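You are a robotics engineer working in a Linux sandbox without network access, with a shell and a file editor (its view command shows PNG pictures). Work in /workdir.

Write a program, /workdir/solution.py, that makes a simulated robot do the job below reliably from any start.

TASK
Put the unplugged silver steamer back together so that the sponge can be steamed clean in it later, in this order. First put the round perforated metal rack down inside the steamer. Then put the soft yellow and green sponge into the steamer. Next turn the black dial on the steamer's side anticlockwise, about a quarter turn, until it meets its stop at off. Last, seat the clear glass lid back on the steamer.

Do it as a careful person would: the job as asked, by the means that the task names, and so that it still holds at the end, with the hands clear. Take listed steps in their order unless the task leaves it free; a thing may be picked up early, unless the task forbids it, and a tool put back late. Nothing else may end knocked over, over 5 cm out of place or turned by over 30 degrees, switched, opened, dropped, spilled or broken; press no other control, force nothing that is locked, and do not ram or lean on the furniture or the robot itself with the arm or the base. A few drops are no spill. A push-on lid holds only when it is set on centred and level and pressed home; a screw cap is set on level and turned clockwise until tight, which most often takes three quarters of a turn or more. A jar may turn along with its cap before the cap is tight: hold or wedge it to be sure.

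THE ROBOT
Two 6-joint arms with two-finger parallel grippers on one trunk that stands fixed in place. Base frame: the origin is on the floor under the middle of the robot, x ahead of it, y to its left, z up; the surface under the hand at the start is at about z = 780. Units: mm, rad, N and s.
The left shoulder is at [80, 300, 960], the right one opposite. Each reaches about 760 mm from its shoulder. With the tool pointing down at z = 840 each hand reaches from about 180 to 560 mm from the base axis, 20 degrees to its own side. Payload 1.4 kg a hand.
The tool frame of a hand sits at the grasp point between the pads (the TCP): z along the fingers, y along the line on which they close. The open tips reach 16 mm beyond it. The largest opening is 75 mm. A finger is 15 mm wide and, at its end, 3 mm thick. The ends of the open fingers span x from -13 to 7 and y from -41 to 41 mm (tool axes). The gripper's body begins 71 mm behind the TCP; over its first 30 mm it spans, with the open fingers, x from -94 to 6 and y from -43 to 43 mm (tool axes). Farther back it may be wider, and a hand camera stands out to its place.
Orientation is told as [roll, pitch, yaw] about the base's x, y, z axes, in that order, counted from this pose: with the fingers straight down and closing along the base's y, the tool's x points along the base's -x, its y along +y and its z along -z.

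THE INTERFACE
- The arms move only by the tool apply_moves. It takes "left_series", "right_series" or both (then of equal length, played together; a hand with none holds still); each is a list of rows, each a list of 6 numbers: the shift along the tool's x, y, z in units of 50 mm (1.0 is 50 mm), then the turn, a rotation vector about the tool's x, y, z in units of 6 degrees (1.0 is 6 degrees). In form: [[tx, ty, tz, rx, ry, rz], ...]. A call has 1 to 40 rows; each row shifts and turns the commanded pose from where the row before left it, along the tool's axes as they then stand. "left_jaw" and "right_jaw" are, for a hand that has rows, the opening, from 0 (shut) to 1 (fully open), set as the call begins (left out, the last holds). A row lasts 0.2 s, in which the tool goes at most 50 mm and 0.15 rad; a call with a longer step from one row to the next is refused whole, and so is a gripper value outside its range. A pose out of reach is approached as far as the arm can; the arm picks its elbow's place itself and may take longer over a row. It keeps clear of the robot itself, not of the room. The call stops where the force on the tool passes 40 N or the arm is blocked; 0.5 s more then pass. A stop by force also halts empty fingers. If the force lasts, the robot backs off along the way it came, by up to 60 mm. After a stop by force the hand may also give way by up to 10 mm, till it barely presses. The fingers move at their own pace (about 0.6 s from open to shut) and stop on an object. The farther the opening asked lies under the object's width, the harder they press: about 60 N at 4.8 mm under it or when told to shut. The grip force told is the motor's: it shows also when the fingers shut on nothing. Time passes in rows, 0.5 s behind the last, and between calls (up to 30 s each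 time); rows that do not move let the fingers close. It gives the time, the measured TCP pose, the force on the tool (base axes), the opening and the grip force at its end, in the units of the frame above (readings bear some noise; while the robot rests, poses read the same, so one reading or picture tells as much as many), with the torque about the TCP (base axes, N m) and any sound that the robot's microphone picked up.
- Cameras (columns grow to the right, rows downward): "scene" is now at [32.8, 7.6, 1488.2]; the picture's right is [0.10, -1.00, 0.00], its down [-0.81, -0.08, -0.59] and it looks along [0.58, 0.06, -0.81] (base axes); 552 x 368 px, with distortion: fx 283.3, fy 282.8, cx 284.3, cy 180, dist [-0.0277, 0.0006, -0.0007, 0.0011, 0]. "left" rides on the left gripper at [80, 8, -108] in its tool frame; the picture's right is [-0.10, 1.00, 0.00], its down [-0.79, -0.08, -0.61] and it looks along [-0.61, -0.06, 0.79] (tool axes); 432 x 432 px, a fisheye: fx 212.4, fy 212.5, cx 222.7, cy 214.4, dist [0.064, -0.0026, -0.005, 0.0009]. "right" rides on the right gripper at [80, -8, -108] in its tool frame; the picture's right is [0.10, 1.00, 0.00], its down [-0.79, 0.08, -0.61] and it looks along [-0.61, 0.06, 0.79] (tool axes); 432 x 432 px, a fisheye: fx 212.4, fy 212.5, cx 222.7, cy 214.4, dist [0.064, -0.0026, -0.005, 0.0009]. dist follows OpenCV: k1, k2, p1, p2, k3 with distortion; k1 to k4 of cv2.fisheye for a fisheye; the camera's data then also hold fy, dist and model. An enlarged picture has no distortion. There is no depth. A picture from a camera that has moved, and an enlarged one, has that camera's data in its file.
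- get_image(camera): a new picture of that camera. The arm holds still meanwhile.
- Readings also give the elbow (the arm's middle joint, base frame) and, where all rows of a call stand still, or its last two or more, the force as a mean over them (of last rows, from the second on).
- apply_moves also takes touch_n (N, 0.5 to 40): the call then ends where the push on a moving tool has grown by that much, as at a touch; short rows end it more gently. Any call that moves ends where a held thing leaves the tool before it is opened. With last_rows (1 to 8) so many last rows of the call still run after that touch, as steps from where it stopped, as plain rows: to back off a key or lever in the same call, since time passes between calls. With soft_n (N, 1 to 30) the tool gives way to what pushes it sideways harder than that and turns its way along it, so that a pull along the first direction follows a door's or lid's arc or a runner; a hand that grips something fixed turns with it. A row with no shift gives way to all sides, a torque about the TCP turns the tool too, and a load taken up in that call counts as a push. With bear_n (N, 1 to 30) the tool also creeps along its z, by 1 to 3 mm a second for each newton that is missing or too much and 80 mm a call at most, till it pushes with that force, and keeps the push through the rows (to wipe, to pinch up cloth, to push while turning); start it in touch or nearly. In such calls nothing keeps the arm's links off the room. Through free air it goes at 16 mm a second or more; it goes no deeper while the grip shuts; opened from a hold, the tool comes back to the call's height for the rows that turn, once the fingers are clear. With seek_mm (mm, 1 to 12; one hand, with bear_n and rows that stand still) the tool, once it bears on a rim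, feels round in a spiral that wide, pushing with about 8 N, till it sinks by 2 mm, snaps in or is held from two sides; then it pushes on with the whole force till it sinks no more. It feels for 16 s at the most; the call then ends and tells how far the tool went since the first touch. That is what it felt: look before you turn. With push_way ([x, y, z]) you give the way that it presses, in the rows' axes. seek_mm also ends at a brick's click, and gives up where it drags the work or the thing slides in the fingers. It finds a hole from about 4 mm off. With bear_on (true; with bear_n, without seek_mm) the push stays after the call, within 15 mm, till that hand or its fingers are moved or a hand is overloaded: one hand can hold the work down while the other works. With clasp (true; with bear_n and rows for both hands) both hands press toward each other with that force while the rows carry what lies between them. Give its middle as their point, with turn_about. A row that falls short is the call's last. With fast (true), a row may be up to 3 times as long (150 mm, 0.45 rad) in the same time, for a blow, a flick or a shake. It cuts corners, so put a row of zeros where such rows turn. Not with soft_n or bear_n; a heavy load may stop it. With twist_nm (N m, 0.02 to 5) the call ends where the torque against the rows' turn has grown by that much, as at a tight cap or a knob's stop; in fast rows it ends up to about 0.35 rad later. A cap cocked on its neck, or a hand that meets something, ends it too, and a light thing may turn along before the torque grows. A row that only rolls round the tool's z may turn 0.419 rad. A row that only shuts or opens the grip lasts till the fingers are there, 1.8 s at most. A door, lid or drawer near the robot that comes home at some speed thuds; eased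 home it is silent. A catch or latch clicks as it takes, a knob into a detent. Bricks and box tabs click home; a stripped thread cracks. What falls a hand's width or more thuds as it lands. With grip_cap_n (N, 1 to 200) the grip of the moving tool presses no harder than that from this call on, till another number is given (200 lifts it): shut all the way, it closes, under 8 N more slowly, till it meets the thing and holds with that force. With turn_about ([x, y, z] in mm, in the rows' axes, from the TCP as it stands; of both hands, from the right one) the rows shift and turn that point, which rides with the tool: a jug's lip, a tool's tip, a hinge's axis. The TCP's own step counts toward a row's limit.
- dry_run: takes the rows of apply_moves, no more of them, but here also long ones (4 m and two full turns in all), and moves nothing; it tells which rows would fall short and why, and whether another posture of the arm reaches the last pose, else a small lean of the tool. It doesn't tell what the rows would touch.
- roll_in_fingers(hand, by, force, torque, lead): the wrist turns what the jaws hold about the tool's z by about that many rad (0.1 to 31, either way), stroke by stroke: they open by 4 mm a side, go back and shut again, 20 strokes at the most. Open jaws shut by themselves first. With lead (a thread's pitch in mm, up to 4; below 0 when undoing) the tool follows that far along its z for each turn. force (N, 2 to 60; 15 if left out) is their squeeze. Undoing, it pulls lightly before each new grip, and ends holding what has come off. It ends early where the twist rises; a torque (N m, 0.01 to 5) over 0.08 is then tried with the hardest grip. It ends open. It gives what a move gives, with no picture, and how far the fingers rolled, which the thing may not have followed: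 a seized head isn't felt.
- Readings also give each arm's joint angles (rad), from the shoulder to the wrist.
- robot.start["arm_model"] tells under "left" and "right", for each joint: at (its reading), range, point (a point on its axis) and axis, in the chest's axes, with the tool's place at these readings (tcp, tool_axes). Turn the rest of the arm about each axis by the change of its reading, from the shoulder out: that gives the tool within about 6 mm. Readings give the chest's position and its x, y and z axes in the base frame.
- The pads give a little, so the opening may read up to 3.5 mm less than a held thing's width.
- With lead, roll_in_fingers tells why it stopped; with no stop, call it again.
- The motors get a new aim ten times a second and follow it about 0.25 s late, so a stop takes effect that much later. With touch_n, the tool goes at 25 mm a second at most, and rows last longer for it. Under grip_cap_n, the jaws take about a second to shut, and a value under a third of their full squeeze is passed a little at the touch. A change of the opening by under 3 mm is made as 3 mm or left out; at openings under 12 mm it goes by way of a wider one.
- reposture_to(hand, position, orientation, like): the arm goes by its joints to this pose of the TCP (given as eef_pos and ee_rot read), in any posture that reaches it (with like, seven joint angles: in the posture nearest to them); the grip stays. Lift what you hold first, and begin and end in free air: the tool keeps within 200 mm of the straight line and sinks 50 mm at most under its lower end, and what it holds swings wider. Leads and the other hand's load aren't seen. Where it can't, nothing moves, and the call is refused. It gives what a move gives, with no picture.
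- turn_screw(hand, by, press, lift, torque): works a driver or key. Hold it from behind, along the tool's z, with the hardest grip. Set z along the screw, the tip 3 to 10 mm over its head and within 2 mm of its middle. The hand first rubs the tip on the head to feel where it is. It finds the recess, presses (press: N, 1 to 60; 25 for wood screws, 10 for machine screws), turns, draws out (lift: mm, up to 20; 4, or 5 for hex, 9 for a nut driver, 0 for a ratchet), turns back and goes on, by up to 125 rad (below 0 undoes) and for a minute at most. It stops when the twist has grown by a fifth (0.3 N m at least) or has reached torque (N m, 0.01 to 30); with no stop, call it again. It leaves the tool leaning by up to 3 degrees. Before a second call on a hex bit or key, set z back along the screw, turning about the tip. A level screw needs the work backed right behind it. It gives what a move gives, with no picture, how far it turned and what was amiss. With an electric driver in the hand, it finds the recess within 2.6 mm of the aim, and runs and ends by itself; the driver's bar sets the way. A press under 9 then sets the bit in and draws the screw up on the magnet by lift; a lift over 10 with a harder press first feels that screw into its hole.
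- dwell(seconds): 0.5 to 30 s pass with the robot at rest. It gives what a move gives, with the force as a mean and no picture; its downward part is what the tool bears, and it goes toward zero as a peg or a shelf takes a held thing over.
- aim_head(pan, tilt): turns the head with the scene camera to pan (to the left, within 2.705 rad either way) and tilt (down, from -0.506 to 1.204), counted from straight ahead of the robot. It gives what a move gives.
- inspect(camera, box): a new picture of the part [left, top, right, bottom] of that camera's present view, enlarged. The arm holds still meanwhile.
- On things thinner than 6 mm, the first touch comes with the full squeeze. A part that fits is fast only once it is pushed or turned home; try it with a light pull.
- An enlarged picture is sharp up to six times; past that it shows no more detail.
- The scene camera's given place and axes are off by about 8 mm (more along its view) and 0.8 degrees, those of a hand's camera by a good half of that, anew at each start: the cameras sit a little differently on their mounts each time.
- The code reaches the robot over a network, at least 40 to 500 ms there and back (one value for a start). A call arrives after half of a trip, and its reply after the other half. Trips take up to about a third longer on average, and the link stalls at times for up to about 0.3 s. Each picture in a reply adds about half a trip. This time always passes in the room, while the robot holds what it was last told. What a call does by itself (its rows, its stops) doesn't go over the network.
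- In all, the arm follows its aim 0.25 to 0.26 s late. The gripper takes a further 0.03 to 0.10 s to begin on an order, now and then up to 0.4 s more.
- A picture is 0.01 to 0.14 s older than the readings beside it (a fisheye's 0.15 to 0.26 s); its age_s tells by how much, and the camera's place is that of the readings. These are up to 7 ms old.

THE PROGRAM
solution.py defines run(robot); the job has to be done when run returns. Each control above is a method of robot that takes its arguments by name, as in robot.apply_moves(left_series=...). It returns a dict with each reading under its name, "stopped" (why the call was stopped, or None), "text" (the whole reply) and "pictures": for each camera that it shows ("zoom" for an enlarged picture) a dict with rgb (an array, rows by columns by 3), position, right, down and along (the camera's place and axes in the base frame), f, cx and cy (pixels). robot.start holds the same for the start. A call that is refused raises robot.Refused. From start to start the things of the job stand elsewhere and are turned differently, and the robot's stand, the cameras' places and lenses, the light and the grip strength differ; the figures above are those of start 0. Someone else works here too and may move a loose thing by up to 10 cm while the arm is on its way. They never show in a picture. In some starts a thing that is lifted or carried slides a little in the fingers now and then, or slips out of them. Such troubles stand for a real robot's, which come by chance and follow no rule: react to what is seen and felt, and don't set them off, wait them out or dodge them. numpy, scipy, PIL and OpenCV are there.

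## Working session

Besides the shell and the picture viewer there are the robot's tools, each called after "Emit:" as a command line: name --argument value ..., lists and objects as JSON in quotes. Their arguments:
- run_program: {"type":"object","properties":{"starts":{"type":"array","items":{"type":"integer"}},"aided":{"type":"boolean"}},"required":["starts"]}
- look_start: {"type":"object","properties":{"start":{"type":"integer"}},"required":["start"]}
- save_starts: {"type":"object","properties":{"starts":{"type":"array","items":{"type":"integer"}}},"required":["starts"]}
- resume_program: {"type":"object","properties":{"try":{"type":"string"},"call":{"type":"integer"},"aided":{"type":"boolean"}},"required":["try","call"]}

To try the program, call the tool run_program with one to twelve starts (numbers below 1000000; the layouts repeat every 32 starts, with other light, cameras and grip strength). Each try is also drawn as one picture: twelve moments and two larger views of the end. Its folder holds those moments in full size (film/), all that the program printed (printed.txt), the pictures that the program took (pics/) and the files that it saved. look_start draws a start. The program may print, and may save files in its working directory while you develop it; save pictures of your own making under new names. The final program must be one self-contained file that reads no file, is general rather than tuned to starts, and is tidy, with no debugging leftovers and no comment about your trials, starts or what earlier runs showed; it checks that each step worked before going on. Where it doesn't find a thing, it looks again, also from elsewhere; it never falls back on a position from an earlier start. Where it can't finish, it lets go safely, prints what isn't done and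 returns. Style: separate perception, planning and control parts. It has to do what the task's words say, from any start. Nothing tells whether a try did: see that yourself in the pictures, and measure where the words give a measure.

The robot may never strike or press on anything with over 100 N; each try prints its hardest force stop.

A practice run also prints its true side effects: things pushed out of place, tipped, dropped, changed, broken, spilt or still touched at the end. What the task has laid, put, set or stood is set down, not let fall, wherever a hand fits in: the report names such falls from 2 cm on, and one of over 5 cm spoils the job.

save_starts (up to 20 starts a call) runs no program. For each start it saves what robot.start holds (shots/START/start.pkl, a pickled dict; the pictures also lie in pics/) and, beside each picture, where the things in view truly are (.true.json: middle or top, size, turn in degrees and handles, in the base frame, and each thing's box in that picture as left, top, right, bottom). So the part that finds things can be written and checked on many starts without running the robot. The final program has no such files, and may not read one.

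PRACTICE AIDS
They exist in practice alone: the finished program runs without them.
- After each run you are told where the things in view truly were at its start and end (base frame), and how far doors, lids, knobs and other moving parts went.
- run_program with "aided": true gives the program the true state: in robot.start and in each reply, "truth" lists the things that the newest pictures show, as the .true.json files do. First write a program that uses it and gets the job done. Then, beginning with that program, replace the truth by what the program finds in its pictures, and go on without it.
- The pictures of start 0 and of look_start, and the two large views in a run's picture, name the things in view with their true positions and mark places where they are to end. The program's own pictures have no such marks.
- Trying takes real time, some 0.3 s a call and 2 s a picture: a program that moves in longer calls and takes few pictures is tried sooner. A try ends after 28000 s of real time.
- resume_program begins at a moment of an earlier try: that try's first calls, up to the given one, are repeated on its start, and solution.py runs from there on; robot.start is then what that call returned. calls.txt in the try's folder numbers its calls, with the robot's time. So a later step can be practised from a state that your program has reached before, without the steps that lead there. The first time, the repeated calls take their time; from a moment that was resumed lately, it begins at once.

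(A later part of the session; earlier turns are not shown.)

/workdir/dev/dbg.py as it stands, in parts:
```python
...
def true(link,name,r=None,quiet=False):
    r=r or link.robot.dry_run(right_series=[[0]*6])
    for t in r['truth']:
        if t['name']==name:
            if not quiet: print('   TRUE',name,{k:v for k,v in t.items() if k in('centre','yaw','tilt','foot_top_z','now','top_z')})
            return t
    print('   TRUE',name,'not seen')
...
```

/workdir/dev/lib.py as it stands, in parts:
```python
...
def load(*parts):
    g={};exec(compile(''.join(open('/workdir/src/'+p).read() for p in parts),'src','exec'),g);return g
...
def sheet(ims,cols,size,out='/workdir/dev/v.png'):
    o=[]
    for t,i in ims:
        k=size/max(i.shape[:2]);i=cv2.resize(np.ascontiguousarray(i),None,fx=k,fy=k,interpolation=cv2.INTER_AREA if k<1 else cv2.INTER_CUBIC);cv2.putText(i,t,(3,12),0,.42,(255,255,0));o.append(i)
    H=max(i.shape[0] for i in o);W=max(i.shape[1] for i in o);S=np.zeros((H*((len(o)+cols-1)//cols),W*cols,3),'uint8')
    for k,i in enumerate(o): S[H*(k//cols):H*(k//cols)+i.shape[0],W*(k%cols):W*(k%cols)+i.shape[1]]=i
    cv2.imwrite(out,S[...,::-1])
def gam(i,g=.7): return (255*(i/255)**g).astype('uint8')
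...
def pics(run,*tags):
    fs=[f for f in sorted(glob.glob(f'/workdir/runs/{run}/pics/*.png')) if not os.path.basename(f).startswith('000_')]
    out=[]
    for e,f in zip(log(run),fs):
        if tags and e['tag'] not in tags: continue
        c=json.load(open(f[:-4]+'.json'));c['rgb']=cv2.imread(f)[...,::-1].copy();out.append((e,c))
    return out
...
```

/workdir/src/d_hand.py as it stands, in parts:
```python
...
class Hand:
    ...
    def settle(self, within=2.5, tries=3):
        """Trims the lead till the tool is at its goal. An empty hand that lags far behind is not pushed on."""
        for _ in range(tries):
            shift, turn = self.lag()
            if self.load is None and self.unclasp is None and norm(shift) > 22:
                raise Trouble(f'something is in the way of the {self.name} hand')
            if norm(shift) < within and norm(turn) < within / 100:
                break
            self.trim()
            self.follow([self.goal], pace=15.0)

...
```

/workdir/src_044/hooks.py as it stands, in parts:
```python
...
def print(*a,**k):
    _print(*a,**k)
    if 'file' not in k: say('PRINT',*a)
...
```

```bash
cd /workdir; sed -i 's/if self.load is None and self.unclasp is None and norm(shift) > 22/if self.load is None and norm(shift) > 22/' src/d_hand.py; sh dev/tr.sh 044 107 put_lid | grep -v 'TRUE dial' | head -60
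```

```text
===== put_lid
 286 fit lid measure<find 0.63 [521.2 291. 778.1] yaw 21 tilt 0.4 high 38 off [-1. -3. -2.] [0. -0. -9.]
 288 fit steamer measure<find 0.68 [584.6 -36.8 1022.1] yaw -176 tilt 0.6 high 81 off [-3. -1. 2.] [0. 1. -176.]
 289 l go<reach_round_knob [479 276 881][19 28 0] lag [1 0 1] 0.3 sag [0 0 0 0 0 0] F [-2 1 -1] op 70.2
 291 fit lid measure<shifted 0.32 [517.9 290. 783.9] yaw 18 tilt 1.3 high 108 off [25. 7. 4.] [1. 0. -3.]
 292 fit knob sight<reach_round_knob 0.62 [520.4 301.4 774.5] yaw 11 tilt 5.2 high 117 off [-1. 10. -5.] [4. 3. -8.]
 293 l reach_round_knob<seat_lid [487 277 868][19 28 0] lag [1 2 0] 0.6 sag [0 0 0 0 0 0] F [-6 2 2] op 70.2
 294 fit knob sight<reach_round_knob 0.58 [521.1 290.1 780.3] yaw 18 tilt 0.2 high 92 off [-0. -1. 0.] [0. 0. -1.]
 295 l reach_round_knob<seat_lid [524 291 837][21 28 0] lag [1 2 -1] 0.2 sag [0 0 0 0 0 0] F [-3 -1 2] op 70.2
 TRUE lid c [526, 293, 811] y 21.0 t 0
 296 l jaw grip<seat_lid [524 293 838][22 28 1] op 43.2
 TRUE lid c [505, 293, 825] y 20.0 t 4
 297 l lift<seat_lid [505 294 853][22 33 3] lag [20 -1 29] 6.3 sag [0 0 0 0 0 0] F [0 1 -7] op 43.2
 TRUE lid c [524, 294, 885] y 21.0 t 2
 298 l lift<seat_lid [523 293 913][22 28 1] lag [2 -1 3] 1.4 sag [0 -2 -2 -2 1 0] F [0 0 -6] op 43.2
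 TRUE lid c [521, 293, 811] y 18.0 t 0
 !! 299 stopped in row 7 (left hand): the held thing left the tool; the commanded pose is now the measured one [('heard', 'thud'), ('stopped in row 7 
 299 l lower_lid<seat_lid [535 293 1100][22 21 1] lag [0 1 0] 0.1 sag [0 0 0 0 0 0] F [0 -1 1] op 0.0
PRINT put_lid: a move fell short: stopped in row 7 (left hand): the held thing left the tool; the commanded pose is now the measured one
 300 l jaw let_go<recover [535 294 1100][22 21 1] op 70.0
 302 l go<rest [235 628 1010][62 60 0] lag [-1 -2 0] 0.4 sag [0 0 0 0 0 0] F [1 -1 -2] op 70.0
 304 fit lid measure<find 0.65 [517.2 289.5 778. ] yaw 17 tilt 0.4 high 45 off [1. 2. -2.] [0. -0. -13.]
 306 fit steamer measure<find 0.68 [584.6 -36.8 1022.1] yaw 4 tilt 0.6 high 82 off [-3. -1. 2.] [1. -0. 4.]
 307 l go<reach_round_knob [474 274 879][19 28 0] lag [2 2 3] 0.4 sag [0 0 0 0 0 0] F [0 0 2] op 70.0
 309 fit knob sight<reach_round_knob 0.61 [516.7 299.6 774.5] yaw 8 tilt 5.2 high 115 off [-1. 10. -6.] [4. 3. -10.]
 310 l reach_round_knob<seat_lid [483 277 868][19 28 0] lag [1 1 0] 0.3 sag [0 0 0 0 0 0] F [-2 0 1] op 70.0
 311 fit knob sight<reach_round_knob 0.57 [516.1 288.9 780.5] yaw 11 tilt 0.2 high 103 off [-1. -1. 0.] [0. 0. -7.]
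 312 l reach_round_knob<seat_lid [521 291 836][21 28 0] lag [0 0 0] 0.4 sag [0 0 0 0 0 0] F [-4 1 2] op 70.0
 TRUE lid c [522, 292, 811] y 18.0 t 0
 313 l jaw grip<seat_lid [521 293 836][21 28 1] op 42.8
 TRUE lid c [499, 293, 825] y 14.0 t 4
 314 l lift<seat_lid [502 293 852][21 33 3] lag [19 -2 29] 6.3 sag [0 0 0 0 0 0] F [0 0 -9] op 42.8
 TRUE lid c [517, 291, 887] y 14.0 t 2
 315 l lift<seat_lid [517 292 914][20 28 0] lag [4 -1 2] 1.3 sag [0 -2 -2 -2 1 0] F [0 0 -7] op 42.8
 TRUE lid c [517, 291, 1157] y 14.0 t 4
 316 l lower_lid<seat_lid [520 292 1179][23 27 6] lag [4 0 -4] 0.3 sag [0 -2 -2 -3 1 0] F [-4 1 -9] op 42.8
 TRUE lid c [503, 11, 1149] y -37.0 t 5
 317 l go<lower_lid [512 10 1172][-32 29 1] lag [6 -3 2] 1.5 sag [0 -2 -2 -3 1 0] F [2 0 -2] op 42.8
 319 fit steamer measure<shifted 0.21 [665. -29.2 1029.1] yaw 105 tilt 5.3 high 119 off [-4. -0. 9.] [2. 5. -78.]
 TRUE lid c [509, 7, 1155] y -38.0 t 6
 320 l settle<lower_lid [519 9 1177][-32 27 1] lag [-1 -1 -4] 0.3 sag [0 -1 -2 -4 0 0] F [0 0 -4] op 42.8
 321 fit held lid measure<weigh 0.47 [503.1 0.6 1122.4] yaw -40 tilt 6.1 high -81 off [-12. -9. 1.] [-6. -0. -4.]
 TRUE lid c [581, -26, 1084] y -41.0 t 3
 322 l bring_to<lower_lid [578 -36 1109][-32 28 6] lag [-1 -3 3] 1.0 sag [0 -1 -2 -4 0 0] F [-8 4 -8] op 42.8
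 323 fit held lid measure<weigh 0.49 [575.5 -30.6 1051.3] yaw -43 tilt 3.2 high -38 off [-0. 0. -2.] [-0. -0. 0.]
 TRUE lid c [588, -31, 1063] y -42.0 t 2
 324 l bring_to<lower_lid [585 -41 1087][-33 29 6] lag [-4 -1 0] 0.7 sag [0 -1 -2 -4 0 0] F [-3 2 -5] op 42.8
 325 fit held lid measure<weigh 0.50 [581.9 -35.2 1030.1] yaw -43 tilt 1.8 high -33 off [0. 0. -0.] [0. 0. 0.]
 TRUE lid c [589, -32, 1060] y -42.0 t 2
 326 l bring_to<lower_lid [586 -42 1083][-33 30 6] lag [-4 -1 -2] 0.8 sag [0 -1 -2 -4 0 0] F [1 -1 -2] op 42.8
 TRUE lid c [589, -33, 1049] y -43.0 t 1
 327 l settle<lower_lid [584 -44 1073][-34 30 7] lag [-2 1 8] 0.4 sag [0 -1 -2 -4 0 0] F [10 -5 1] op 42.8
 TRUE lid c [583, -30, 1058] y -43.0 t 0
 328 l settle<lower_lid [580 -40 1082][-34 31 6] lag [2 -2 -1] 0.8 sag [0 -2 -2 -3 0 0] F [7 -5 -1] op 42.8
 TRUE lid c [586, -33, 1051] y -43.0 t 1
 329 l bring_to<lower_lid [583 -44 1074][-35 30 6] lag [1 0 -6] 1.0 sag [0 -2 -2 -3 0 0] F [0 0 -4] op 42.8
 TRUE lid c [586, -33, 1049] y -43.0 t 2
 330 l release<lower_lid [583 -45 1076][-35 30 6] lag [0 1 -1] 0.4 sag [0 0 0 0 0 0] F [-5 3 -3] op 69.6
 331 fit held lid measure<slide_lid_home 0.50 [578.6 -36.2 1015.9] yaw -44 tilt 2.1 high 168 off [-6. 1. 2.] [0. 2. 1.]
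 332 l jaw grip<slide_lid_home [583 -45 1076][-34 30 6] op 43.2
```

```bash
cd /workdir; for r in runs/044_start* runs/037_start*; do echo $r $(grep PLUG $r/trace.txt | sed -n '1p;$p' | tr -s ' ' | tr '\n' '|'); done
```

```text
runs/044_start105 PLUG c [720.0, -80.0, 801.0] y 90.0 t 1| PLUG c [722.0, -80.0, 801.0] y 93.0 t 3|
runs/044_start107 PLUG c [820.0, -80.0, 801.0] y 90.0 t 0| PLUG c [817.0, -80.0, 801.0] y 124.0 t 3|
runs/044_start108 PLUG c [817.0, -72.0, 801.0] y 130.0 t 9| PLUG c [819.0, -69.0, 801.0] y 87.0 t 8|
runs/044_start109 PLUG c [721.0, -130.0, 801.0] y 90.0 t 2| PLUG c [721.0, -130.0, 801.0] y 90.0 t 1|
runs/044_start110 PLUG c [764.0, -86.0, 801.0] y 120.0 t 2| PLUG c [764.0, -86.0, 801.0] y 120.0 t 2|
runs/044_start111 PLUG c [770.0, -80.0, 801.0] y 90.0 t 0| PLUG c [772.0, -80.0, 801.0] y 95.0 t 7|
runs/044_start112 PLUG c [767.0, -31.0, 801.0] y 119.0 t 2| PLUG c [767.0, -31.0, 801.0] y 119.0 t 2|
runs/044_start113 PLUG c [816.0, -82.0, 801.0] y 124.0 t 1| PLUG c [817.0, -81.0, 801.0] y 128.0 t 4|
runs/044_start114 PLUG c [771.0, -30.0, 801.0] y 89.0 t 3| PLUG c [766.0, -32.0, 801.0] y 119.0 t 1|
runs/044_start91 PLUG c [721.0, -30.0, 801.0] y 89.0 t 3| PLUG c [720.0, -30.0, 801.0] y 92.0 t 2|
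runs/044_start94 PLUG c [816.0, -80.0, 801.0] y 138.0 t 5| PLUG c [819.0, -77.0, 801.0] y 111.0 t 7|
runs/044_start97 PLUG c [723.0, -130.0, 801.0] y 91.0 t 7| PLUG c [723.0, -130.0, 801.0] y 91.0 t 7|
runs/037_start68 PLUG c [721.0, -130.0, 801.0] y 89.0 t 3| PLUG c [720.0, -129.0, 801.0] y 105.0 t 4|
runs/037_start73 PLUG c [720.0, -80.0, 801.0] y 90.0 t 1| PLUG c [722.0, -79.0, 801.0] y 93.0 t 4|
runs/037_start77 PLUG c [721.0, -130.0, 801.0] y 90.0 t 2| PLUG c [721.0, -130.0, 801.0] y 90.0 t 2|
runs/037_start82 PLUG c [766.0, -32.0, 801.0] y 117.0 t 0| PLUG c [766.0, -32.0, 801.0] y 117.0 t 0|
runs/037_start86 PLUG c [772.0, -78.0, 801.0] y 108.0 t 9| PLUG c [773.0, -77.0, 801.0] y 96.0 t 8|
runs/037_start88 PLUG c [770.0, -130.0, 801.0] y 90.0 t 0| PLUG c [768.0, -130.0, 801.0] y 110.0 t 1|
runs/037_start89 PLUG c [671.0, -80.0, 801.0] y 89.0 t 3| PLUG c [671.0, -80.0, 801.0] y 89.0 t 3|
runs/037_start90 PLUG c [771.0, -80.0, 801.0] y 90.0 t 2| PLUG c [771.0, -80.0, 801.0] y 90.0 t 2|
runs/037_start91 PLUG c [721.0, -30.0, 801.0] y 89.0 t 3| PLUG c [720.0, -30.0, 801.0] y 93.0 t 2|
runs/037_start92 PLUG c [720.0, -80.0, 801.0] y 90.0 t 0| PLUG c [720.0, -80.0, 801.0] y 90.0 t 0|
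runs/037_start93 PLUG c [821.0, 20.0, 801.0] y 89.0 t 3| PLUG c [813.0, 10.0, 801.0] y 139.0 t 1|
runs/037_start94 PLUG c [816.0, -80.0, 801.0] y 137.0 t 5| PLUG c [819.0, -77.0, 801.0] y 111.0 t 7|
```

```bash
cd /workdir/dev; python - <<'E'
from lib import *
import json
for s in (93,107):
    t=json.load(open(f'/workdir/shots/{s%32}/pics/000_scene.true.json'))['things']
    for x in t:
        if 'plug' in x['name'] or 'cord' in x['name'] or x['name']=='food steamer': print(s,x)
print(sorted(os.listdir('/workdir/runs/037_start93/film')))
ims=[]
for run in('037_start93','044_start107'):
    P=[(e,c) for e,c in pics(run) if e['control']=='get_image' and e['args']['camera']=='scene']
    for e,c in (P[0],P[-1]): ims.append((f"{run} {e['n']}",gam(c['rgb'][:190,170:400])))
sheet(ims,2,600)
E
```

```text
93 {'name': 'food steamer', 'centre': [653.0, 100.0, 900.0], 'size': [270.0, 206.0, 240.0], 'yaw': -90.0, 'tilt': 0, 'foot_top_z': [780.0, 1020.0], 'handles': [[653.0, -25.0, 982.0], [653.0, 225.0, 982.0]], 'box': [239, 92, 322, 179]}
107 {'name': 'food steamer', 'centre': [581.0, -26.0, 900.0], 'size': [270.0, 206.0, 240.0], 'yaw': -87.0, 'tilt': 0, 'foot_top_z': [780.0, 1020.0], 'handles': [[588.0, -151.0, 982.0], [574.0, 99.0, 982.0]], 'box': [291, 132, 389, 230]}
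['00_0s.png', '01_34s.png', '02_67s.png', '03_117s.png', '04_164s.png', '05_248s.png', '06_311s.png', '07_414s.png', '08_482s.png', '09_538s.png', '10_583s.png', '11_651s.png']
```

View /workdir/dev/v.png

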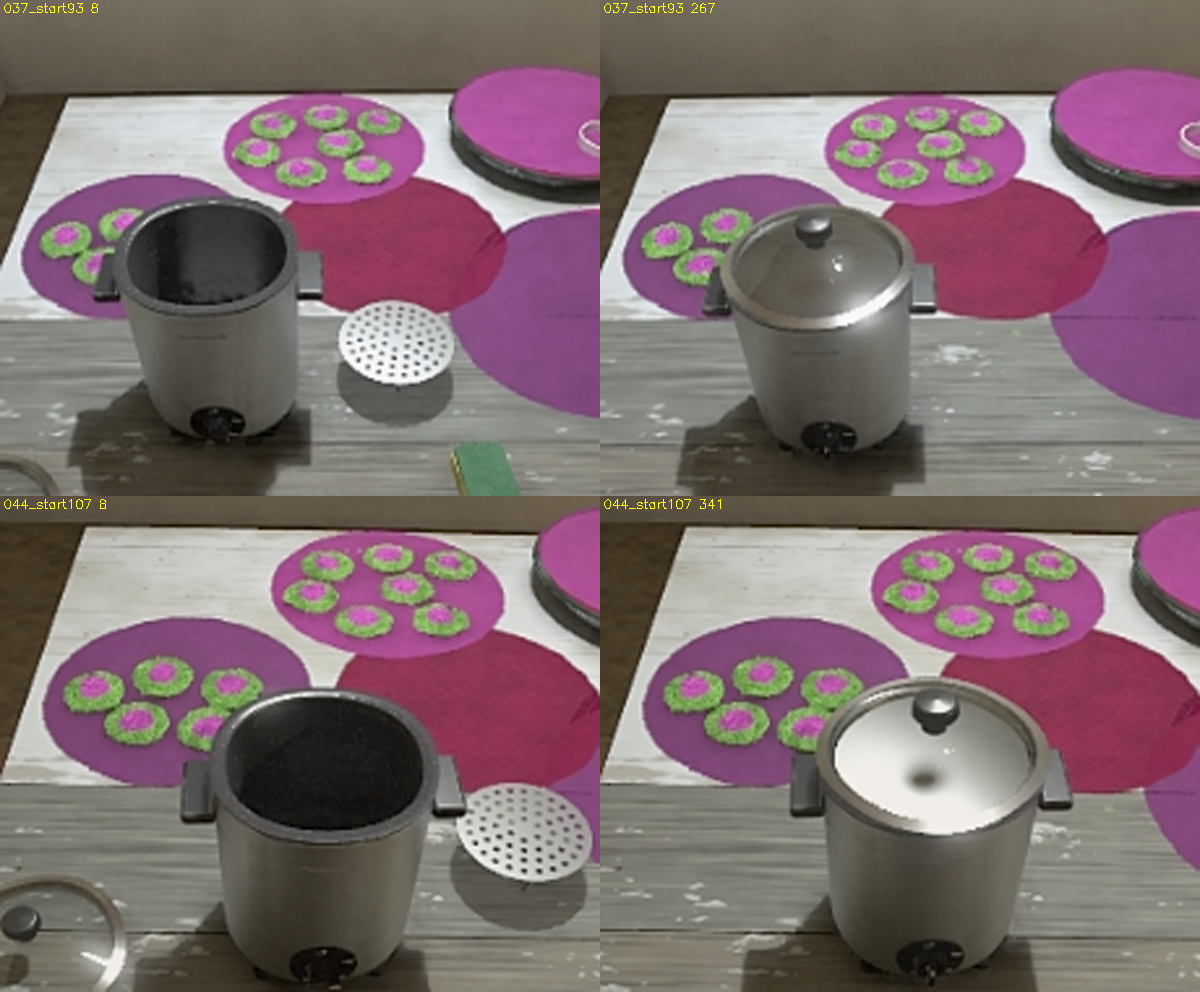

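```bash
cd /workdir; grep -l plug shots/*/pics/*.true.json | wc -l; python - <<'E'
import json,glob
for f in sorted(glob.glob('/workdir/shots/*/pics/*.true.json'))[:96]:
    for x in json.load(open(f))['things']:
        if 'plug' in x['name']: print(f.split('/')[3],x);break
E
grep -n "PLUG" -B2 runs/037_start93/trace.txt | cut -c1-130 | head -50
```

```text
18
1 {'name': 'food steamer plug', 'centre': [723.0, -130.0, 801.0], 'size': [36.0, 40.0, 43.0], 'yaw': 91.0, 'tilt': 7, 'foot_top_z': [778.0, 825.0], 'box': [74, 303, 96, 326]}
1 {'name': 'food steamer plug', 'centre': [723.0, -130.0, 801.0], 'size': [36.0, 40.0, 43.0], 'yaw': 91.0, 'tilt': 7, 'foot_top_z': [778.0, 825.0]}
1 {'name': 'food steamer plug', 'centre': [723.0, -130.0, 801.0], 'size': [36.0, 40.0, 43.0], 'yaw': 91.0, 'tilt': 7, 'foot_top_z': [778.0, 825.0], 'box': [314, 79, 326, 87]}
10 {'name': 'food steamer plug', 'centre': [771.0, -80.0, 801.0], 'size': [36.0, 40.0, 43.0], 'yaw': 90.0, 'tilt': 2, 'foot_top_z': [779.0, 824.0], 'box': [72, 312, 94, 334]}
10 {'name': 'food steamer plug', 'centre': [771.0, -80.0, 801.0], 'size': [36.0, 40.0, 43.0], 'yaw': 90.0, 'tilt': 2, 'foot_top_z': [779.0, 824.0]}
10 {'name': 'food steamer plug', 'centre': [771.0, -80.0, 801.0], 'size': [36.0, 40.0, 43.0], 'yaw': 90.0, 'tilt': 2, 'foot_top_z': [779.0, 824.0]}
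15 {'name': 'food steamer plug', 'centre': [770.0, -80.0, 801.0], 'size': [36.0, 40.0, 43.0], 'yaw': 90.0, 'tilt': 0, 'foot_top_z': [780.0, 823.0]}
15 {'name': 'food steamer plug', 'centre': [770.0, -80.0, 801.0], 'size': [36.0, 40.0, 43.0], 'yaw': 90.0, 'tilt': 0, 'foot_top_z': [780.0, 823.0], 'box': [318, 321, 327, 331]}
15 {'name': 'food steamer plug', 'centre': [770.0, -80.0, 801.0], 'size': [36.0, 40.0, 43.0], 'yaw': 90.0, 'tilt': 0, 'foot_top_z': [780.0, 823.0]}
26 {'name': 'food steamer plug', 'centre': [771.0, -80.0, 801.0], 'size': [36.0, 40.0, 43.0], 'yaw': 90.0, 'tilt': 2, 'foot_top_z': [779.0, 824.0], 'box': [75, 300, 96, 321]}
26 {'name': 'food steamer plug', 'centre': [771.0, -80.0, 801.0], 'size': [36.0, 40.0, 43.0], 'yaw': 90.0, 'tilt': 2, 'foot_top_z': [779.0, 824.0]}
26 {'name': 'food steamer plug', 'centre': [771.0, -80.0, 801.0], 'size': [36.0, 40.0, 43.0], 'yaw': 90.0, 'tilt': 2, 'foot_top_z': [779.0, 824.0]}
27 {'name': 'food steamer plug', 'centre': [721.0, -30.0, 801.0], 'size': [36.0, 40.0, 43.0], 'yaw': 89.0, 'tilt': 3, 'foot_top_z': [779.0, 824.0]}
27 {'name': 'food steamer plug', 'centre': [721.0, -30.0, 801.0], 'size': [36.0, 40.0, 43.0], 'yaw': 89.0, 'tilt': 3, 'foot_top_z': [779.0, 824.0], 'box': [323, 315, 345, 334]}
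27 {'name': 'food steamer plug', 'centre': [721.0, -30.0, 801.0], 'size': [36.0, 40.0, 43.0], 'yaw': 89.0, 'tilt': 3, 'foot_top_z': [779.0, 824.0]}
6 {'name': 'food steamer plug', 'centre': [720.0, -80.0, 801.0], 'size': [36.0, 40.0, 43.0], 'yaw': 90.0, 'tilt': 0, 'foot_top_z': [780.0, 823.0], 'box': [79, 296, 96, 318]}
6 {'name': 'food steamer plug', 'centre': [720.0, -80.0, 801.0], 'size': [36.0, 40.0, 43.0], 'yaw': 90.0, 'tilt': 0, 'foot_top_z': [780.0, 823.0]}
6 {'name': 'food steamer plug', 'centre': [720.0, -80.0, 801.0], 'size': [36.0, 40.0, 43.0], 'yaw': 90.0, 'tilt': 0, 'foot_top_z': [780.0, 823.0]}
16-===== put_rack
17-    16 fit steamer measure<find 0.72 [ 651.9  108.7 1021.3] yaw -180 tilt 0.5 high 106 off [-2.  1.  1.] [  -0.    1. -180.]
18:      PLUG c [821.0, 20.0, 801.0] y 89.0 t 3
--
47-      TRUE steamer c [604.0, 75.0, 901.0] y -89.0 t 1
48-      TRUE dial c [489.0, 73.0, 833.0] n 120.0
49:      PLUG c [820.0, 20.0, 801.0] y 94.0 t 2
--
52-      TRUE steamer c [580.0, 58.0, 902.0] y -89.0 t 1
53-      TRUE dial c [465.0, 58.0, 834.0] n 120.0
54:      PLUG c [819.0, 20.0, 801.0] y 101.0 t 2
--
57-      TRUE steamer c [557.0, 40.0, 902.0] y -90.0 t 1
58-      TRUE dial c [442.0, 43.0, 834.0] n 120.0
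59:      PLUG c [818.0, 19.0, 801.0] y 108.0 t 1
--
62-      TRUE steamer c [531.0, 22.0, 902.0] y -91.0 t 1
63-      TRUE dial c [416.0, 24.0, 834.0] n 120.0
64:      PLUG c [815.0, 15.0, 801.0] y 124.0 t 2
--
73-      TRUE steamer c [504.0, 2.0, 902.0] y -91.0 t 2
74-      TRUE dial c [387.0, 6.0, 836.0] n 120.0
75:      PLUG c [814.0, 11.0, 801.0] y 138.0 t 2
--
90-      TRUE steamer c [500.0, 4.0, 900.0] y -90.0 t 0
91-      TRUE dial c [385.0, 4.0, 832.0] n 120.0
92:      PLUG c [813.0, 10.0, 801.0] y 139.0 t 1
```

```bash
cd /workdir; ./mk.sh hooks.py x3.py; cat src/x3.py; cat dev/sm.py
```

```text
_attempt=attempt
def attempt(step,*a,**k):
    JOB[0]=step.__self__;say('=====',step.__name__)
    return _attempt(step,*a,**k)
"""sm.py RUN : one-glance summary of each start from the traces"""
from lib import *
import re
for r in runs(sys.argv[1]):
    L=open(f'/workdir/runs/{r}/trace.txt').read().split('\n');last={};first={};step='';ev=[];tl=[]
    for l in L:
        if l.startswith('====='): step=l.split()[1]
        m=re.match(r'\s+TRUE (\w+) c (\[.*?\])(.*)',l)
        if m:
            c=np.array(eval(m[2]));rest=dict(zip(m[3].split()[::2],map(float,m[3].split()[1::2])));n=m[1];last[n]=(c,rest);first.setdefault(n,(c,rest))
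        if l.startswith('PRINT'): ev.append(l[6:90])
        if '!!' in l and 'click' not in l: ev.append(re.sub(r'\s+',' ',l)[:110])
        m=re.match(r'\s+rack_inside (\S+) .* tilt (\S+)',l)
        if m: tl.append('%s/%.0f(%s)'%(m[1][1:],float(m[2]),'%.0f'%last['rack'][1]['t']))
    S=last['steamer'][0]
    def rel(n): return '%s %s t%s'%(n,(last[n][0]-S*[1,1,0]).astype(int).tolist(),last[n][1].get('t','')) if n in last else n+' ?'
    print(r[9:],'pot',first['steamer'][0][:2].astype(int),'moved %.0f'%np.linalg.norm(S-first['steamer'][0]),rel('rack'),*tl,rel('sponge'),'dial',last.get('dial',(0,{}))[1].get('n'),rel('lid'))
    for e in ev[:int(sys.argv[2]) if len(sys.argv)>2 else 8]: print('      ',e)
```

Emit:
run_program --starts '[107,115,116,117,118,119,120,121,122,123,124,125]' --aided true

```text
start 107: the program crashed; ended at 164 s after 78 calls; force stops 0; side effects: steamer was pushed out of place; picture: runs/045_start107/film.png
truly, at the start (base frame, mm): steaming rack middle [672.0, -274.0, 810.0], turned 171.0 degrees; food steamer middle [581.0, -26.0, 900.0], turned -87.0 degrees; sponge middle [364.0, -299.0, 796.0]; food steamer heat dial middle [466.0, -33.0, 832.0], turned to 120.0 degrees (shut 210.0, open 0.0); food steamer lid middle [525.0, 295.0, 811.0], turned 21.0 degrees
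truly, at the end (base frame, mm): steaming rack middle [672.0, -274.0, 810.0], turned 171.0 degrees; food steamer middle [498.0, -2.0, 900.0], turned -85.0 degrees; sponge middle [364.0, -299.0, 796.0]; food steamer heat dial middle [383.0, -13.0, 832.0], turned to 120.0 degrees (shut 210.0, open 0.0); food steamer lid middle [525.0, 295.0, 811.0], turned 21.0 degrees; net mat middle [797.0, -542.0, 782.0], its own corners [[948.0, -680.0, 783.0], [951.0, -407.0, 781.0], [662.0, -389.0, 781.0], [643.0, -677.0, 782.0]], 100% lying open; net mat middle [863.0, -600.0, 784.0], its own corners [[1016.0, -735.0, 783.0], [998.0, -448.0, 782.0], [724.0, -452.0, 782.0], [716.0, -738.0, 785.0]], 100% lying open; net mat middle [873.0, -630.0, 782.0], its own corners [[1015.0, -776.0, 782.0], [1006.0, -474.0, 782.0], [744.0, -471.0, 781.0], [740.0, -785.0, 782.0]], 100% lying open; food steamer plug middle [817.0, -81.0, 801.0], turned 118.0 degrees; net mat middle [881.0, -657.0, 781.0], its own corners [[1020.0, -807.0, 781.0], [1044.0, -532.0, 781.0], [717.0, -535.0, 781.0], [733.0, -794.0, 781.0]], 100% lying open; net mat middle [995.0, -260.0, 781.0], its own corners [[1119.0, -425.0, 781.0], [1131.0, -108.0, 781.0], [842.0, -124.0, 781.0], [859.0, -412.0, 784.0]], 100% lying open
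truly, parts that move: food steamer heat dial turns from 210 (shut) to 0 (open) degrees: 120 at the start, 120 to 120 on the way, 120 at the end
put_rack: a move fell short: stopped in row 4 (right hand): the held thing left the tool; the commanded pose is now the measured one
Traceback (most recent call last):
  File "solution.py", line 1856, in run
    if not attempt(step, job.recover):
           ~~~~~~~^^^^^^^^^^^^^^^^^^^
  File "solution.py", line 1953, in attempt
    return _attempt(step,*a,**k)
  File "solution.py", line 1840, in attempt
    step()
    ~~~~^^
  File "solution.py", line 1491, in put_rack
    self.pick_rack(hand)
    ~~~~~~~~~~~~~~^^^^^^
  File "solution.py", line 1509, in pick_rack
    rack, hold = self.stand_off_rack(hand, rack)
                 ~~~~~~~~~~~~~~~~~~~^^^^^^^^^^^^
  File "solution.py", line 1501, in stand_off_rack
    self.eyes.sight(hand, 'rack', rack)
    ~~~~~~~~~~~~~~~^^^^^^^^^^^^^^^^^^^^
  File "solution.py", line 1238, in sight
    seen, support = SHAPES[name].measure(view, thing, reach, 0.08, reach / 2, cue=cue)
                    ~~~~~~~~~~~~~~~~~~~~^^^^^^^^^^^^^^^^^^^^^^^^^^^^^^^^^^^^^^^^^^^^^^
  File "solution.py", line 1934, in measure
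    if hasattr(view,'index'): LOG[view.index].setdefault('fits',[]).append((name,guess,T,q,a,k));pickle.dump(LOG,open('log.pkl','wb'))
                                                                                                 ~~~~~~~~~~~^^^^^^^^^^^^^^^^^^^^^^^^^^
_pickle.PicklingError: Can't pickle <function pale_plate at 0x7f6a9ede3ce0>: import of module '<run_path>' failed

start 115: the program crashed; ended at 102 s after 53 calls; force stops 0; side effects: steamer was pushed out of place; picture: runs/045_start115/film.png
truly, at the start (base frame, mm): steaming rack middle [645.0, -337.0, 810.0], turned 6.0 degrees; food steamer middle [589.0, -69.0, 900.0], turned -75.0 degrees; sponge middle [474.0, -373.0, 796.0]; food steamer heat dial middle [477.0, -98.0, 832.0], turned to 120.0 degrees (shut 210.0, open 0.0); food steamer lid middle [398.0, 248.0, 811.0], turned -142.0 degrees
truly, at the end (base frame, mm): steaming rack middle [645.0, -337.0, 810.0], turned 6.0 degrees; food steamer middle [501.0, -15.0, 900.0], turned -80.0 degrees; sponge middle [474.0, -373.0, 796.0]; food steamer heat dial middle [387.0, -36.0, 832.0], turned to 120.0 degrees (shut 210.0, open 0.0); food steamer lid middle [398.0, 248.0, 811.0], turned -142.0 degrees; net mat middle [747.0, -592.0, 782.0], its own corners [[898.0, -730.0, 783.0], [901.0, -457.0, 781.0], [612.0, -439.0, 781.0], [593.0, -727.0, 782.0]], 100% lying open; food steamer plug middle [769.0, -129.0, 801.0], turned 113.0 degrees; net mat middle [813.0, -650.0, 784.0], its own corners [[966.0, -785.0, 783.0], [948.0, -498.0, 782.0], [674.0, -502.0, 782.0], [666.0, -788.0, 785.0]], 100% lying open; net mat middle [823.0, -680.0, 782.0], its own corners [[965.0, -826.0, 782.0], [956.0, -524.0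, 782.0], [694.0, -521.0, 781.0], [690.0, -835.0, 782.0]], 100% lying open; net mat middle [945.0, -310.0, 781.0], its own corners [[1069.0, -475.0, 781.0], [1081.0, -158.0, 781.0], [792.0, -174.0, 781.0], [809.0, -462.0, 784.0]], 100% lying open
truly, parts that move: food steamer heat dial turns from 210 (shut) to 0 (open) degrees: 120 at the start, 120 to 120 on the way, 120 at the end
Traceback (most recent call last):
  File "solution.py", line 1856, in run
    if not attempt(step, job.recover):
           ~~~~~~~^^^^^^^^^^^^^^^^^^^
  File "solution.py", line 1953, in attempt
    return _attempt(step,*a,**k)
  File "solution.py", line 1840, in attempt
    step()
    ~~~~^^
  File "solution.py", line 1491, in put_rack
    self.pick_rack(hand)
    ~~~~~~~~~~~~~~^^^^^^
  File "solution.py", line 1509, in pick_rack
    rack, hold = self.stand_off_rack(hand, rack)
                 ~~~~~~~~~~~~~~~~~~~^^^^^^^^^^^^
  File "solution.py", line 1501, in stand_off_rack
    self.eyes.sight(hand, 'rack', rack)
    ~~~~~~~~~~~~~~~^^^^^^^^^^^^^^^^^^^^
  File "solution.py", line 1238, in sight
    seen, support = SHAPES[name].measure(view, thing, reach, 0.08, reach / 2, cue=cue)
                    ~~~~~~~~~~~~~~~~~~~~^^^^^^^^^^^^^^^^^^^^^^^^^^^^^^^^^^^^^^^^^^^^^^
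  File "solution.py", line 1934, in measure
    if hasattr(view,'index'): LOG[view.index].setdefault('fits',[]).append((name,guess,T,q,a,k));pickle.dump(LOG,open('log.pkl','wb'))
                                                                                                 ~~~~~~~~~~~^^^^^^^^^^^^^^^^^^^^^^^^^^
_pickle.PicklingError: Can't pickle <function pale_plate at 0x7f961090bce0>: import of module '<run_path>' failed

start 116: the program crashed; ended at 107 s after 52 calls; force stops 0; side effects: steamer was pushed out of place; picture: runs/045_start116/film.png
truly, at the start (base frame, mm): steaming rack middle [633.0, -245.0, 810.0], turned -178.0 degrees; food steamer middle [591.0, 44.0, 900.0], turned -91.0 degrees; sponge middle [483.0, -219.0, 796.0]; food steamer heat dial middle [476.0, 47.0, 832.0], turned to 120.0 degrees (shut 210.0, open 0.0); food steamer lid middle [424.0, 334.0, 811.0], turned 74.0 degrees; net mat middle [747.0, -492.0, 782.0], its own corners [[898.0, -630.0, 783.0], [901.0, -357.0, 781.0], [612.0, -339.0, 781.0], [593.0, -627.0, 782.0]], 100% lying open
truly, at the end (base frame, mm): steaming rack middle [633.0, -245.0, 810.0], turned -178.0 degrees; food steamer middle [481.0, -5.0, 900.0], turned -92.0 degrees; sponge middle [483.0, -219.0, 796.0]; food steamer heat dial middle [366.0, -1.0, 832.0], turned to 120.0 degrees (shut 210.0, open 0.0); food steamer lid middle [424.0, 334.0, 811.0], turned 74.0 degrees; net mat middle [747.0, -492.0, 782.0], its own corners [[898.0, -630.0, 783.0], [901.0, -357.0, 781.0], [612.0, -339.0, 781.0], [593.0, -627.0, 782.0]], 100% lying open; food steamer plug middle [762.0, -38.0, 801.0], turned 122.0 degrees; net mat middle [813.0, -550.0, 784.0], its own corners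 [[966.0, -685.0, 783.0], [948.0, -398.0, 782.0], [674.0, -402.0, 782.0], [666.0, -688.0, 785.0]], 100% lying open; food steamer cord middle [730.0, 66.0, 795.0]; net mat middle [823.0, -580.0, 782.0], its own corners [[965.0, -726.0, 782.0], [956.0, -424.0, 782.0], [694.0, -421.0, 781.0], [690.0, -735.0, 782.0]], 100% lying open; net mat middle [945.0, -210.0, 781.0], its own corners [[1069.0, -375.0, 781.0], [1081.0, -58.0, 781.0], [792.0, -74.0, 781.0], [809.0, -362.0, 784.0]], 100% lying open
truly, parts that move: food steamer heat dial turns from 210 (shut) to 0 (open) degrees: 120 at the start, 120 to 120 on the way, 120 at the end
Traceback (most recent call last):
  File "solution.py", line 1856, in run
    if not attempt(step, job.recover):
           ~~~~~~~^^^^^^^^^^^^^^^^^^^
  File "solution.py", line 1953, in attempt
    return _attempt(step,*a,**k)
  File "solution.py", line 1840, in attempt
    step()
    ~~~~^^
  File "solution.py", line 1491, in put_rack
    self.pick_rack(hand)
    ~~~~~~~~~~~~~~^^^^^^
  File "solution.py", line 1509, in pick_rack
    rack, hold = self.stand_off_rack(hand, rack)
                 ~~~~~~~~~~~~~~~~~~~^^^^^^^^^^^^
  File "solution.py", line 1501, in stand_off_rack
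    self.eyes.sight(hand, 'rack', rack)
    ~~~~~~~~~~~~~~~^^^^^^^^^^^^^^^^^^^^
  File "solution.py", line 1238, in sight
    seen, support = SHAPES[name].measure(view, thing, reach, 0.08, reach / 2, cue=cue)
                    ~~~~~~~~~~~~~~~~~~~~^^^^^^^^^^^^^^^^^^^^^^^^^^^^^^^^^^^^^^^^^^^^^^
  File "solution.py", line 1934, in measure
    if hasattr(view,'index'): LOG[view.index].setdefault('fits',[]).append((name,guess,T,q,a,k));pickle.dump(LOG,open('log.pkl','wb'))
                                                                                                 ~~~~~~~~~~~^^^^^^^^^^^^^^^^^^^^^^^^^^
_pickle.PicklingError: Can't pickle <function pale_plate at 0x7f940dddfce0>: import of module '<run_path>' failed

start 117: the program crashed; ended at 172 s after 82 calls; force stops 0; side effects: steamer was pushed out of place; picture: runs/045_start117/film.png
truly, at the start (base frame, mm): steaming rack middle [611.0, -284.0, 810.0], turned 34.0 degrees; food steamer middle [603.0, 0.0, 900.0], turned -90.0 degrees; sponge middle [355.0, -220.0, 796.0]; food steamer heat dial middle [488.0, 0.0, 832.0], turned to 120.0 degrees (shut 210.0, open 0.0); food steamer lid middle [355.0, 227.0, 811.0], turned 95.0 degrees; net mat middle [747.0, -542.0, 782.0], its own corners [[898.0, -680.0, 783.0], [901.0, -407.0, 781.0], [612.0, -389.0, 781.0], [593.0, -677.0, 782.0]], 100% lying open
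truly, at the end (base frame, mm): steaming rack middle [611.0, -284.0, 810.0], turned 34.0 degrees; food steamer middle [522.0, -1.0, 900.0], turned -88.0 degrees; sponge middle [355.0, -220.0, 796.0]; food steamer heat dial middle [407.0, -4.0, 832.0], turned to 120.0 degrees (shut 210.0, open 0.0); food steamer lid middle [355.0, 227.0, 811.0], turned 95.0 degrees; net mat middle [747.0, -542.0, 782.0], its own corners [[898.0, -680.0, 783.0], [901.0, -407.0, 781.0], [612.0, -389.0, 781.0], [593.0, -677.0, 782.0]], 100% lying open; net mat middle [813.0, -600.0, 784.0], its own corners [[966.0, -735.0, 783.0], [948.0, -448.0, 782.0], [674.0, -452.0, 782.0], [666.0, -738.0, 785.0]], 100% lying open; food steamer plug middle [769.0, -80.0, 801.0], turned 107.0 degrees; net mat middle [823.0, -630.0, 782.0], its own corners [[965.0, -776.0, 782.0], [956.0, -474.0, 782.0], [694.0, -471.0, 781.0], [690.0, -785.0, 782.0]], 100% lying open; net mat middle [831.0, -657.0, 781.0], its own corners [[970.0, -807.0, 781.0], [994.0, -532.0, 781.0], [667.0, -535.0, 781.0], [683.0, -794.0, 781.0]], 100% lying open; net mat middle [945.0, -260.0, 781.0], its own corners [[1069.0, -425.0, 781.0], [1081.0, -108.0, 781.0], [792.0, -124.0, 781.0], [809.0, -412.0, 784.0]], 100% lying open
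truly, parts that move: food steamer heat dial turns from 210 (shut) to 0 (open) degrees: 120 at the start, 120 to 120 on the way, 120 at the end
put_rack: a move fell short: stopped in row 6 (right hand): the held thing left the tool; the commanded pose is now the measured one
put_rack: a move fell short: stopped in row 7 (right hand): the held thing left the tool; the commanded pose is now the measured one
Traceback (most recent call last):
  File "solution.py", line 1856, in run
    if not attempt(step, job.recover):
           ~~~~~~~^^^^^^^^^^^^^^^^^^^
  File "solution.py", line 1953, in attempt
    return _attempt(step,*a,**k)
  File "solution.py", line 1840, in attempt
    step()
    ~~~~^^
  File "solution.py", line 1491, in put_rack
    self.pick_rack(hand)
    ~~~~~~~~~~~~~~^^^^^^
  File "solution.py", line 1509, in pick_rack
    rack, hold = self.stand_off_rack(hand, rack)
                 ~~~~~~~~~~~~~~~~~~~^^^^^^^^^^^^
  File "solution.py", line 1501, in stand_off_rack
    self.eyes.sight(hand, 'rack', rack)
    ~~~~~~~~~~~~~~~^^^^^^^^^^^^^^^^^^^^
  File "solution.py", line 1238, in sight
    seen, support = SHAPES[name].measure(view, thing, reach, 0.08, reach / 2, cue=cue)
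                    ~~~~~~~~~~~~~~~~~~~~^^^^^^^^^^^^^^^^^^^^^^^^^^^^^^^^^^^^^^^^^^^^^^
  File "solution.py", line 1934, in measure
    if hasattr(view,'index'): LOG[view.index].setdefault('fits',[]).append((name,guess,T,q,a,k));pickle.dump(LOG,open('log.pkl','wb'))
                                                                                                 ~~~~~~~~~~~^^^^^^^^^^^^^^^^^^^^^^^^^^
_pickle.PicklingError: Can't pickle <function pale_plate at 0x7ff249be3ce0>: import of module '<run_path>' failed

start 118: the program crashed; ended at 95 s after 50 calls; force stops 0; side effects: steamer was pushed out of place; picture: runs/045_start118/film.png
truly, at the start (base frame, mm): steaming rack middle [604.0, -294.0, 810.0], turned -98.0 degrees; food steamer middle [549.0, -9.0, 900.0], turned -15.0 degrees; sponge middle [336.0, -316.0, 796.0]; food steamer heat dial middle [520.0, -121.0, 832.0], turned to 120.0 degrees (shut 210.0, open 0.0); food steamer lid middle [442.0, 296.0, 811.0], turned 120.0 degrees; food steamer cord middle [737.0, 61.0, 792.0]; net mat middle [747.0, -542.0, 782.0], its own corners [[898.0, -680.0, 783.0], [901.0, -407.0, 781.0], [612.0, -389.0, 781.0], [593.0, -677.0, 782.0]], 100% lying open
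truly, at the end (base frame, mm): steaming rack middle [604.0, -294.0, 810.0], turned -98.0 degrees; food steamer middle [497.0, 2.0, 900.0], turned -14.0 degrees; sponge middle [336.0, -316.0, 796.0]; food steamer heat dial middle [468.0, -110.0, 832.0], turned to 120.0 degrees (shut 210.0, open 0.0); food steamer lid middle [442.0, 296.0, 811.0], turned 120.0 degrees; net mat middle [747.0, -542.0, 782.0], its own corners [[898.0, -680.0, 783.0], [901.0, -407.0, 781.0], [612.0, -389.0, 781.0], [593.0, -677.0, 782.0]], 100% lying open; net mat middle [813.0, -600.0, 784.0], its own corners [[966.0, -735.0, 783.0], [948.0, -448.0, 782.0], [674.0, -452.0, 782.0], [666.0, -738.0, 785.0]], 100% lying open; food steamer plug middle [770.0, -78.0, 801.0], turned 112.0 degrees; net mat middle [823.0, -630.0, 782.0], its own corners [[965.0, -776.0, 782.0], [956.0, -474.0, 782.0], [694.0, -471.0, 781.0], [690.0, -785.0, 782.0]], 100% lying open; net mat middle [831.0, -657.0, 781.0], its own corners [[970.0, -807.0, 781.0], [994.0, -532.0, 781.0], [667.0, -535.0, 781.0], [683.0, -794.0, 781.0]], 100% lying open
truly, parts that move: food steamer heat dial turns from 210 (shut) to 0 (open) degrees: 120 at the start, 120 to 120 on the way, 120 at the end
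Traceback (most recent call last):
  File "solution.py", line 1856, in run
    if not attempt(step, job.recover):
           ~~~~~~~^^^^^^^^^^^^^^^^^^^
  File "solution.py", line 1953, in attempt
    return _attempt(step,*a,**k)
  File "solution.py", line 1840, in attempt
    step()
    ~~~~^^
  File "solution.py", line 1491, in put_rack
    self.pick_rack(hand)
    ~~~~~~~~~~~~~~^^^^^^
  File "solution.py", line 1509, in pick_rack
    rack, hold = self.stand_off_rack(hand, rack)
                 ~~~~~~~~~~~~~~~~~~~^^^^^^^^^^^^
  File "solution.py", line 1501, in stand_off_rack
    self.eyes.sight(hand, 'rack', rack)
    ~~~~~~~~~~~~~~~^^^^^^^^^^^^^^^^^^^^
  File "solution.py", line 1238, in sight
    seen, support = SHAPES[name].measure(view, thing, reach, 0.08, reach / 2, cue=cue)
                    ~~~~~~~~~~~~~~~~~~~~^^^^^^^^^^^^^^^^^^^^^^^^^^^^^^^^^^^^^^^^^^^^^^
  File "solution.py", line 1934, in measure
    if hasattr(view,'index'): LOG[view.index].setdefault('fits',[]).append((name,guess,T,q,a,k));pickle.dump(LOG,open('log.pkl','wb'))
                                                                                                 ~~~~~~~~~~~^^^^^^^^^^^^^^^^^^^^^^^^^^
_pickle.PicklingError: Can't pickle <function pale_plate at 0x7f214af03ce0>: import of module '<run_path>' failed

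start 119: the program crashed; ended at 119 s after 53 calls; force stops 0; side effects: steamer was pushed out of place; picture: runs/045_start119/film.png
truly, at the start (base frame, mm): steaming rack middle [616.0, -226.0, 810.0], turned 169.0 degrees; food steamer middle [626.0, 26.0, 900.0], turned -91.0 degrees; sponge middle [374.0, -233.0, 796.0]; food steamer heat dial middle [511.0, 28.0, 832.0], turned to 120.0 degrees (shut 210.0, open 0.0); food steamer lid middle [416.0, 350.0, 811.0], turned -2.0 degrees; net mat middle [747.0, -492.0, 782.0], its own corners [[898.0, -630.0, 783.0], [901.0, -357.0, 781.0], [612.0, -339.0, 781.0], [593.0, -627.0, 782.0]], 100% lying open
truly, at the end (base frame, mm): steaming rack middle [616.0, -226.0, 810.0], turned 169.0 degrees; food steamer middle [504.0, 4.0, 900.0], turned -92.0 degrees; sponge middle [374.0, -233.0, 796.0]; food steamer heat dial middle [389.0, 9.0, 832.0], turned to 120.0 degrees (shut 210.0, open 0.0); food steamer lid middle [416.0, 350.0, 811.0], turned -2.0 degrees; net mat middle [747.0, -492.0, 782.0], its own corners [[898.0, -630.0, 783.0], [901.0, -357.0, 781.0], [612.0, -339.0, 781.0], [593.0, -627.0, 782.0]], 100% lying open; net mat middle [813.0, -550.0, 784.0], its own corners [[966.0, -685.0, 783.0], [948.0, -398.0, 782.0], [674.0, -402.0, 782.0], [666.0, -688.0, 785.0]], 100% lying open; net mat middle [823.0, -580.0, 782.0], its own corners [[965.0, -726.0, 782.0], [956.0, -424.0, 782.0], [694.0, -421.0, 781.0], [690.0, -735.0, 782.0]], 100% lying open; net mat middle [831.0, -607.0, 781.0], its own corners [[970.0, -757.0, 781.0], [994.0, -482.0, 781.0], [667.0, -485.0, 781.0], [683.0, -744.0, 781.0]], 100% lying open; food steamer plug middle [766.0, -31.0, 801.0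], turned 121.0 degrees; net mat middle [945.0, -210.0, 781.0], its own corners [[1069.0, -375.0, 781.0], [1081.0, -58.0, 781.0], [792.0, -74.0, 781.0], [809.0, -362.0, 784.0]], 100% lying open
truly, parts that move: food steamer heat dial turns from 210 (shut) to 0 (open) degrees: 120 at the start, 120 to 120 on the way, 120 at the end
Traceback (most recent call last):
  File "solution.py", line 1856, in run
    if not attempt(step, job.recover):
           ~~~~~~~^^^^^^^^^^^^^^^^^^^
  File "solution.py", line 1953, in attempt
    return _attempt(step,*a,**k)
  File "solution.py", line 1840, in attempt
    step()
    ~~~~^^
  File "solution.py", line 1491, in put_rack
    self.pick_rack(hand)
    ~~~~~~~~~~~~~~^^^^^^
  File "solution.py", line 1509, in pick_rack
    rack, hold = self.stand_off_rack(hand, rack)
                 ~~~~~~~~~~~~~~~~~~~^^^^^^^^^^^^
  File "solution.py", line 1501, in stand_off_rack
    self.eyes.sight(hand, 'rack', rack)
    ~~~~~~~~~~~~~~~^^^^^^^^^^^^^^^^^^^^
  File "solution.py", line 1238, in sight
    seen, support = SHAPES[name].measure(view, thing, reach, 0.08, reach / 2, cue=cue)
                    ~~~~~~~~~~~~~~~~~~~~^^^^^^^^^^^^^^^^^^^^^^^^^^^^^^^^^^^^^^^^^^^^^^
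  File "solution.py", line 1934, in measure
    if hasattr(view,'index'): LOG[view.index].setdefault('fits',[]).append((name,guess,T,q,a,k));pickle.dump(LOG,open('log.pkl','wb'))
                                                                                                 ~~~~~~~~~~~^^^^^^^^^^^^^^^^^^^^^^^^^^
_pickle.PicklingError: Can't pickle <function pale_plate at 0x7f4cb23dfce0>: import of module '<run_path>' failed

start 120: the program crashed; ended at 101 s after 52 calls; force stops 0; side effects: steamer was pushed out of place; picture: runs/045_start120/film.png
truly, at the start (base frame, mm): steaming rack middle [615.0, -326.0, 810.0], turned -14.0 degrees; food steamer middle [567.0, -51.0, 900.0], turned -87.0 degrees; sponge middle [410.0, -355.0, 796.0]; food steamer heat dial middle [452.0, -58.0, 832.0], turned to 120.0 degrees (shut 210.0, open 0.0); food steamer lid middle [546.0, 261.0, 811.0], turned -90.0 degrees
truly, at the end (base frame, mm): steaming rack middle [615.0, -326.0, 810.0], turned -14.0 degrees; food steamer middle [488.0, -18.0, 900.0], turned -85.0 degrees; sponge middle [410.0, -355.0, 796.0]; food steamer heat dial middle [373.0, -28.0, 832.0], turned to 120.0 degrees (shut 210.0, open 0.0); food steamer lid middle [546.0, 261.0, 811.0], turned -90.0 degrees; net mat middle [747.0, -592.0, 782.0], its own corners [[898.0, -730.0, 783.0], [901.0, -457.0, 781.0], [612.0, -439.0, 781.0], [593.0, -727.0, 782.0]], 100% lying open; net mat middle [813.0, -650.0, 784.0], its own corners [[966.0, -785.0, 783.0], [948.0, -498.0, 782.0], [674.0, -502.0, 782.0], [666.0, -788.0, 785.0]], 100% lying open; food steamer plug middle [768.0, -130.0, 801.0], turned 113.0 degrees; net mat middle [823.0, -680.0, 782.0], its own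 corners [[965.0, -826.0, 782.0], [956.0, -524.0, 782.0], [694.0, -521.0, 781.0], [690.0, -835.0, 782.0]], 100% lying open; net mat middle [831.0, -707.0, 781.0], its own corners [[970.0, -857.0, 781.0], [994.0, -582.0, 781.0], [667.0, -585.0, 781.0], [683.0, -844.0, 781.0]], 100% lying open; net mat middle [945.0, -310.0, 781.0], its own corners [[1069.0, -475.0, 781.0], [1081.0, -158.0, 781.0], [792.0, -174.0, 781.0], [809.0, -462.0, 784.0]], 100% lying open
truly, parts that move: food steamer heat dial turns from 210 (shut) to 0 (open) degrees: 120 at the start, 120 to 120 on the way, 120 at the end
Traceback (most recent call last):
  File "solution.py", line 1856, in run
    if not attempt(step, job.recover):
           ~~~~~~~^^^^^^^^^^^^^^^^^^^
  File "solution.py", line 1953, in attempt
    return _attempt(step,*a,**k)
  File "solution.py", line 1840, in attempt
    step()
    ~~~~^^
  File "solution.py", line 1491, in put_rack
    self.pick_rack(hand)
    ~~~~~~~~~~~~~~^^^^^^
  File "solution.py", line 1509, in pick_rack
    rack, hold = self.stand_off_rack(hand, rack)
                 ~~~~~~~~~~~~~~~~~~~^^^^^^^^^^^^
  File "solution.py", line 1501, in stand_off_rack
    self.eyes.sight(hand, 'rack', rack)
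    ~~~~~~~~~~~~~~~^^^^^^^^^^^^^^^^^^^^
  File "solution.py", line 1238, in sight
    seen, support = SHAPES[name].measure(view, thing, reach, 0.08, reach / 2, cue=cue)
                    ~~~~~~~~~~~~~~~~~~~~^^^^^^^^^^^^^^^^^^^^^^^^^^^^^^^^^^^^^^^^^^^^^^
  File "solution.py", line 1934, in measure
    if hasattr(view,'index'): LOG[view.index].setdefault('fits',[]).append((name,guess,T,q,a,k));pickle.dump(LOG,open('log.pkl','wb'))
                                                                                                 ~~~~~~~~~~~^^^^^^^^^^^^^^^^^^^^^^^^^^
_pickle.PicklingError: Can't pickle <function pale_plate at 0x7f14c97e7ce0>: import of module '<run_path>' failed

start 121: the program crashed; ended at 34 s after 21 calls; force stops 0; side effects: none; picture: runs/045_start121/film.png
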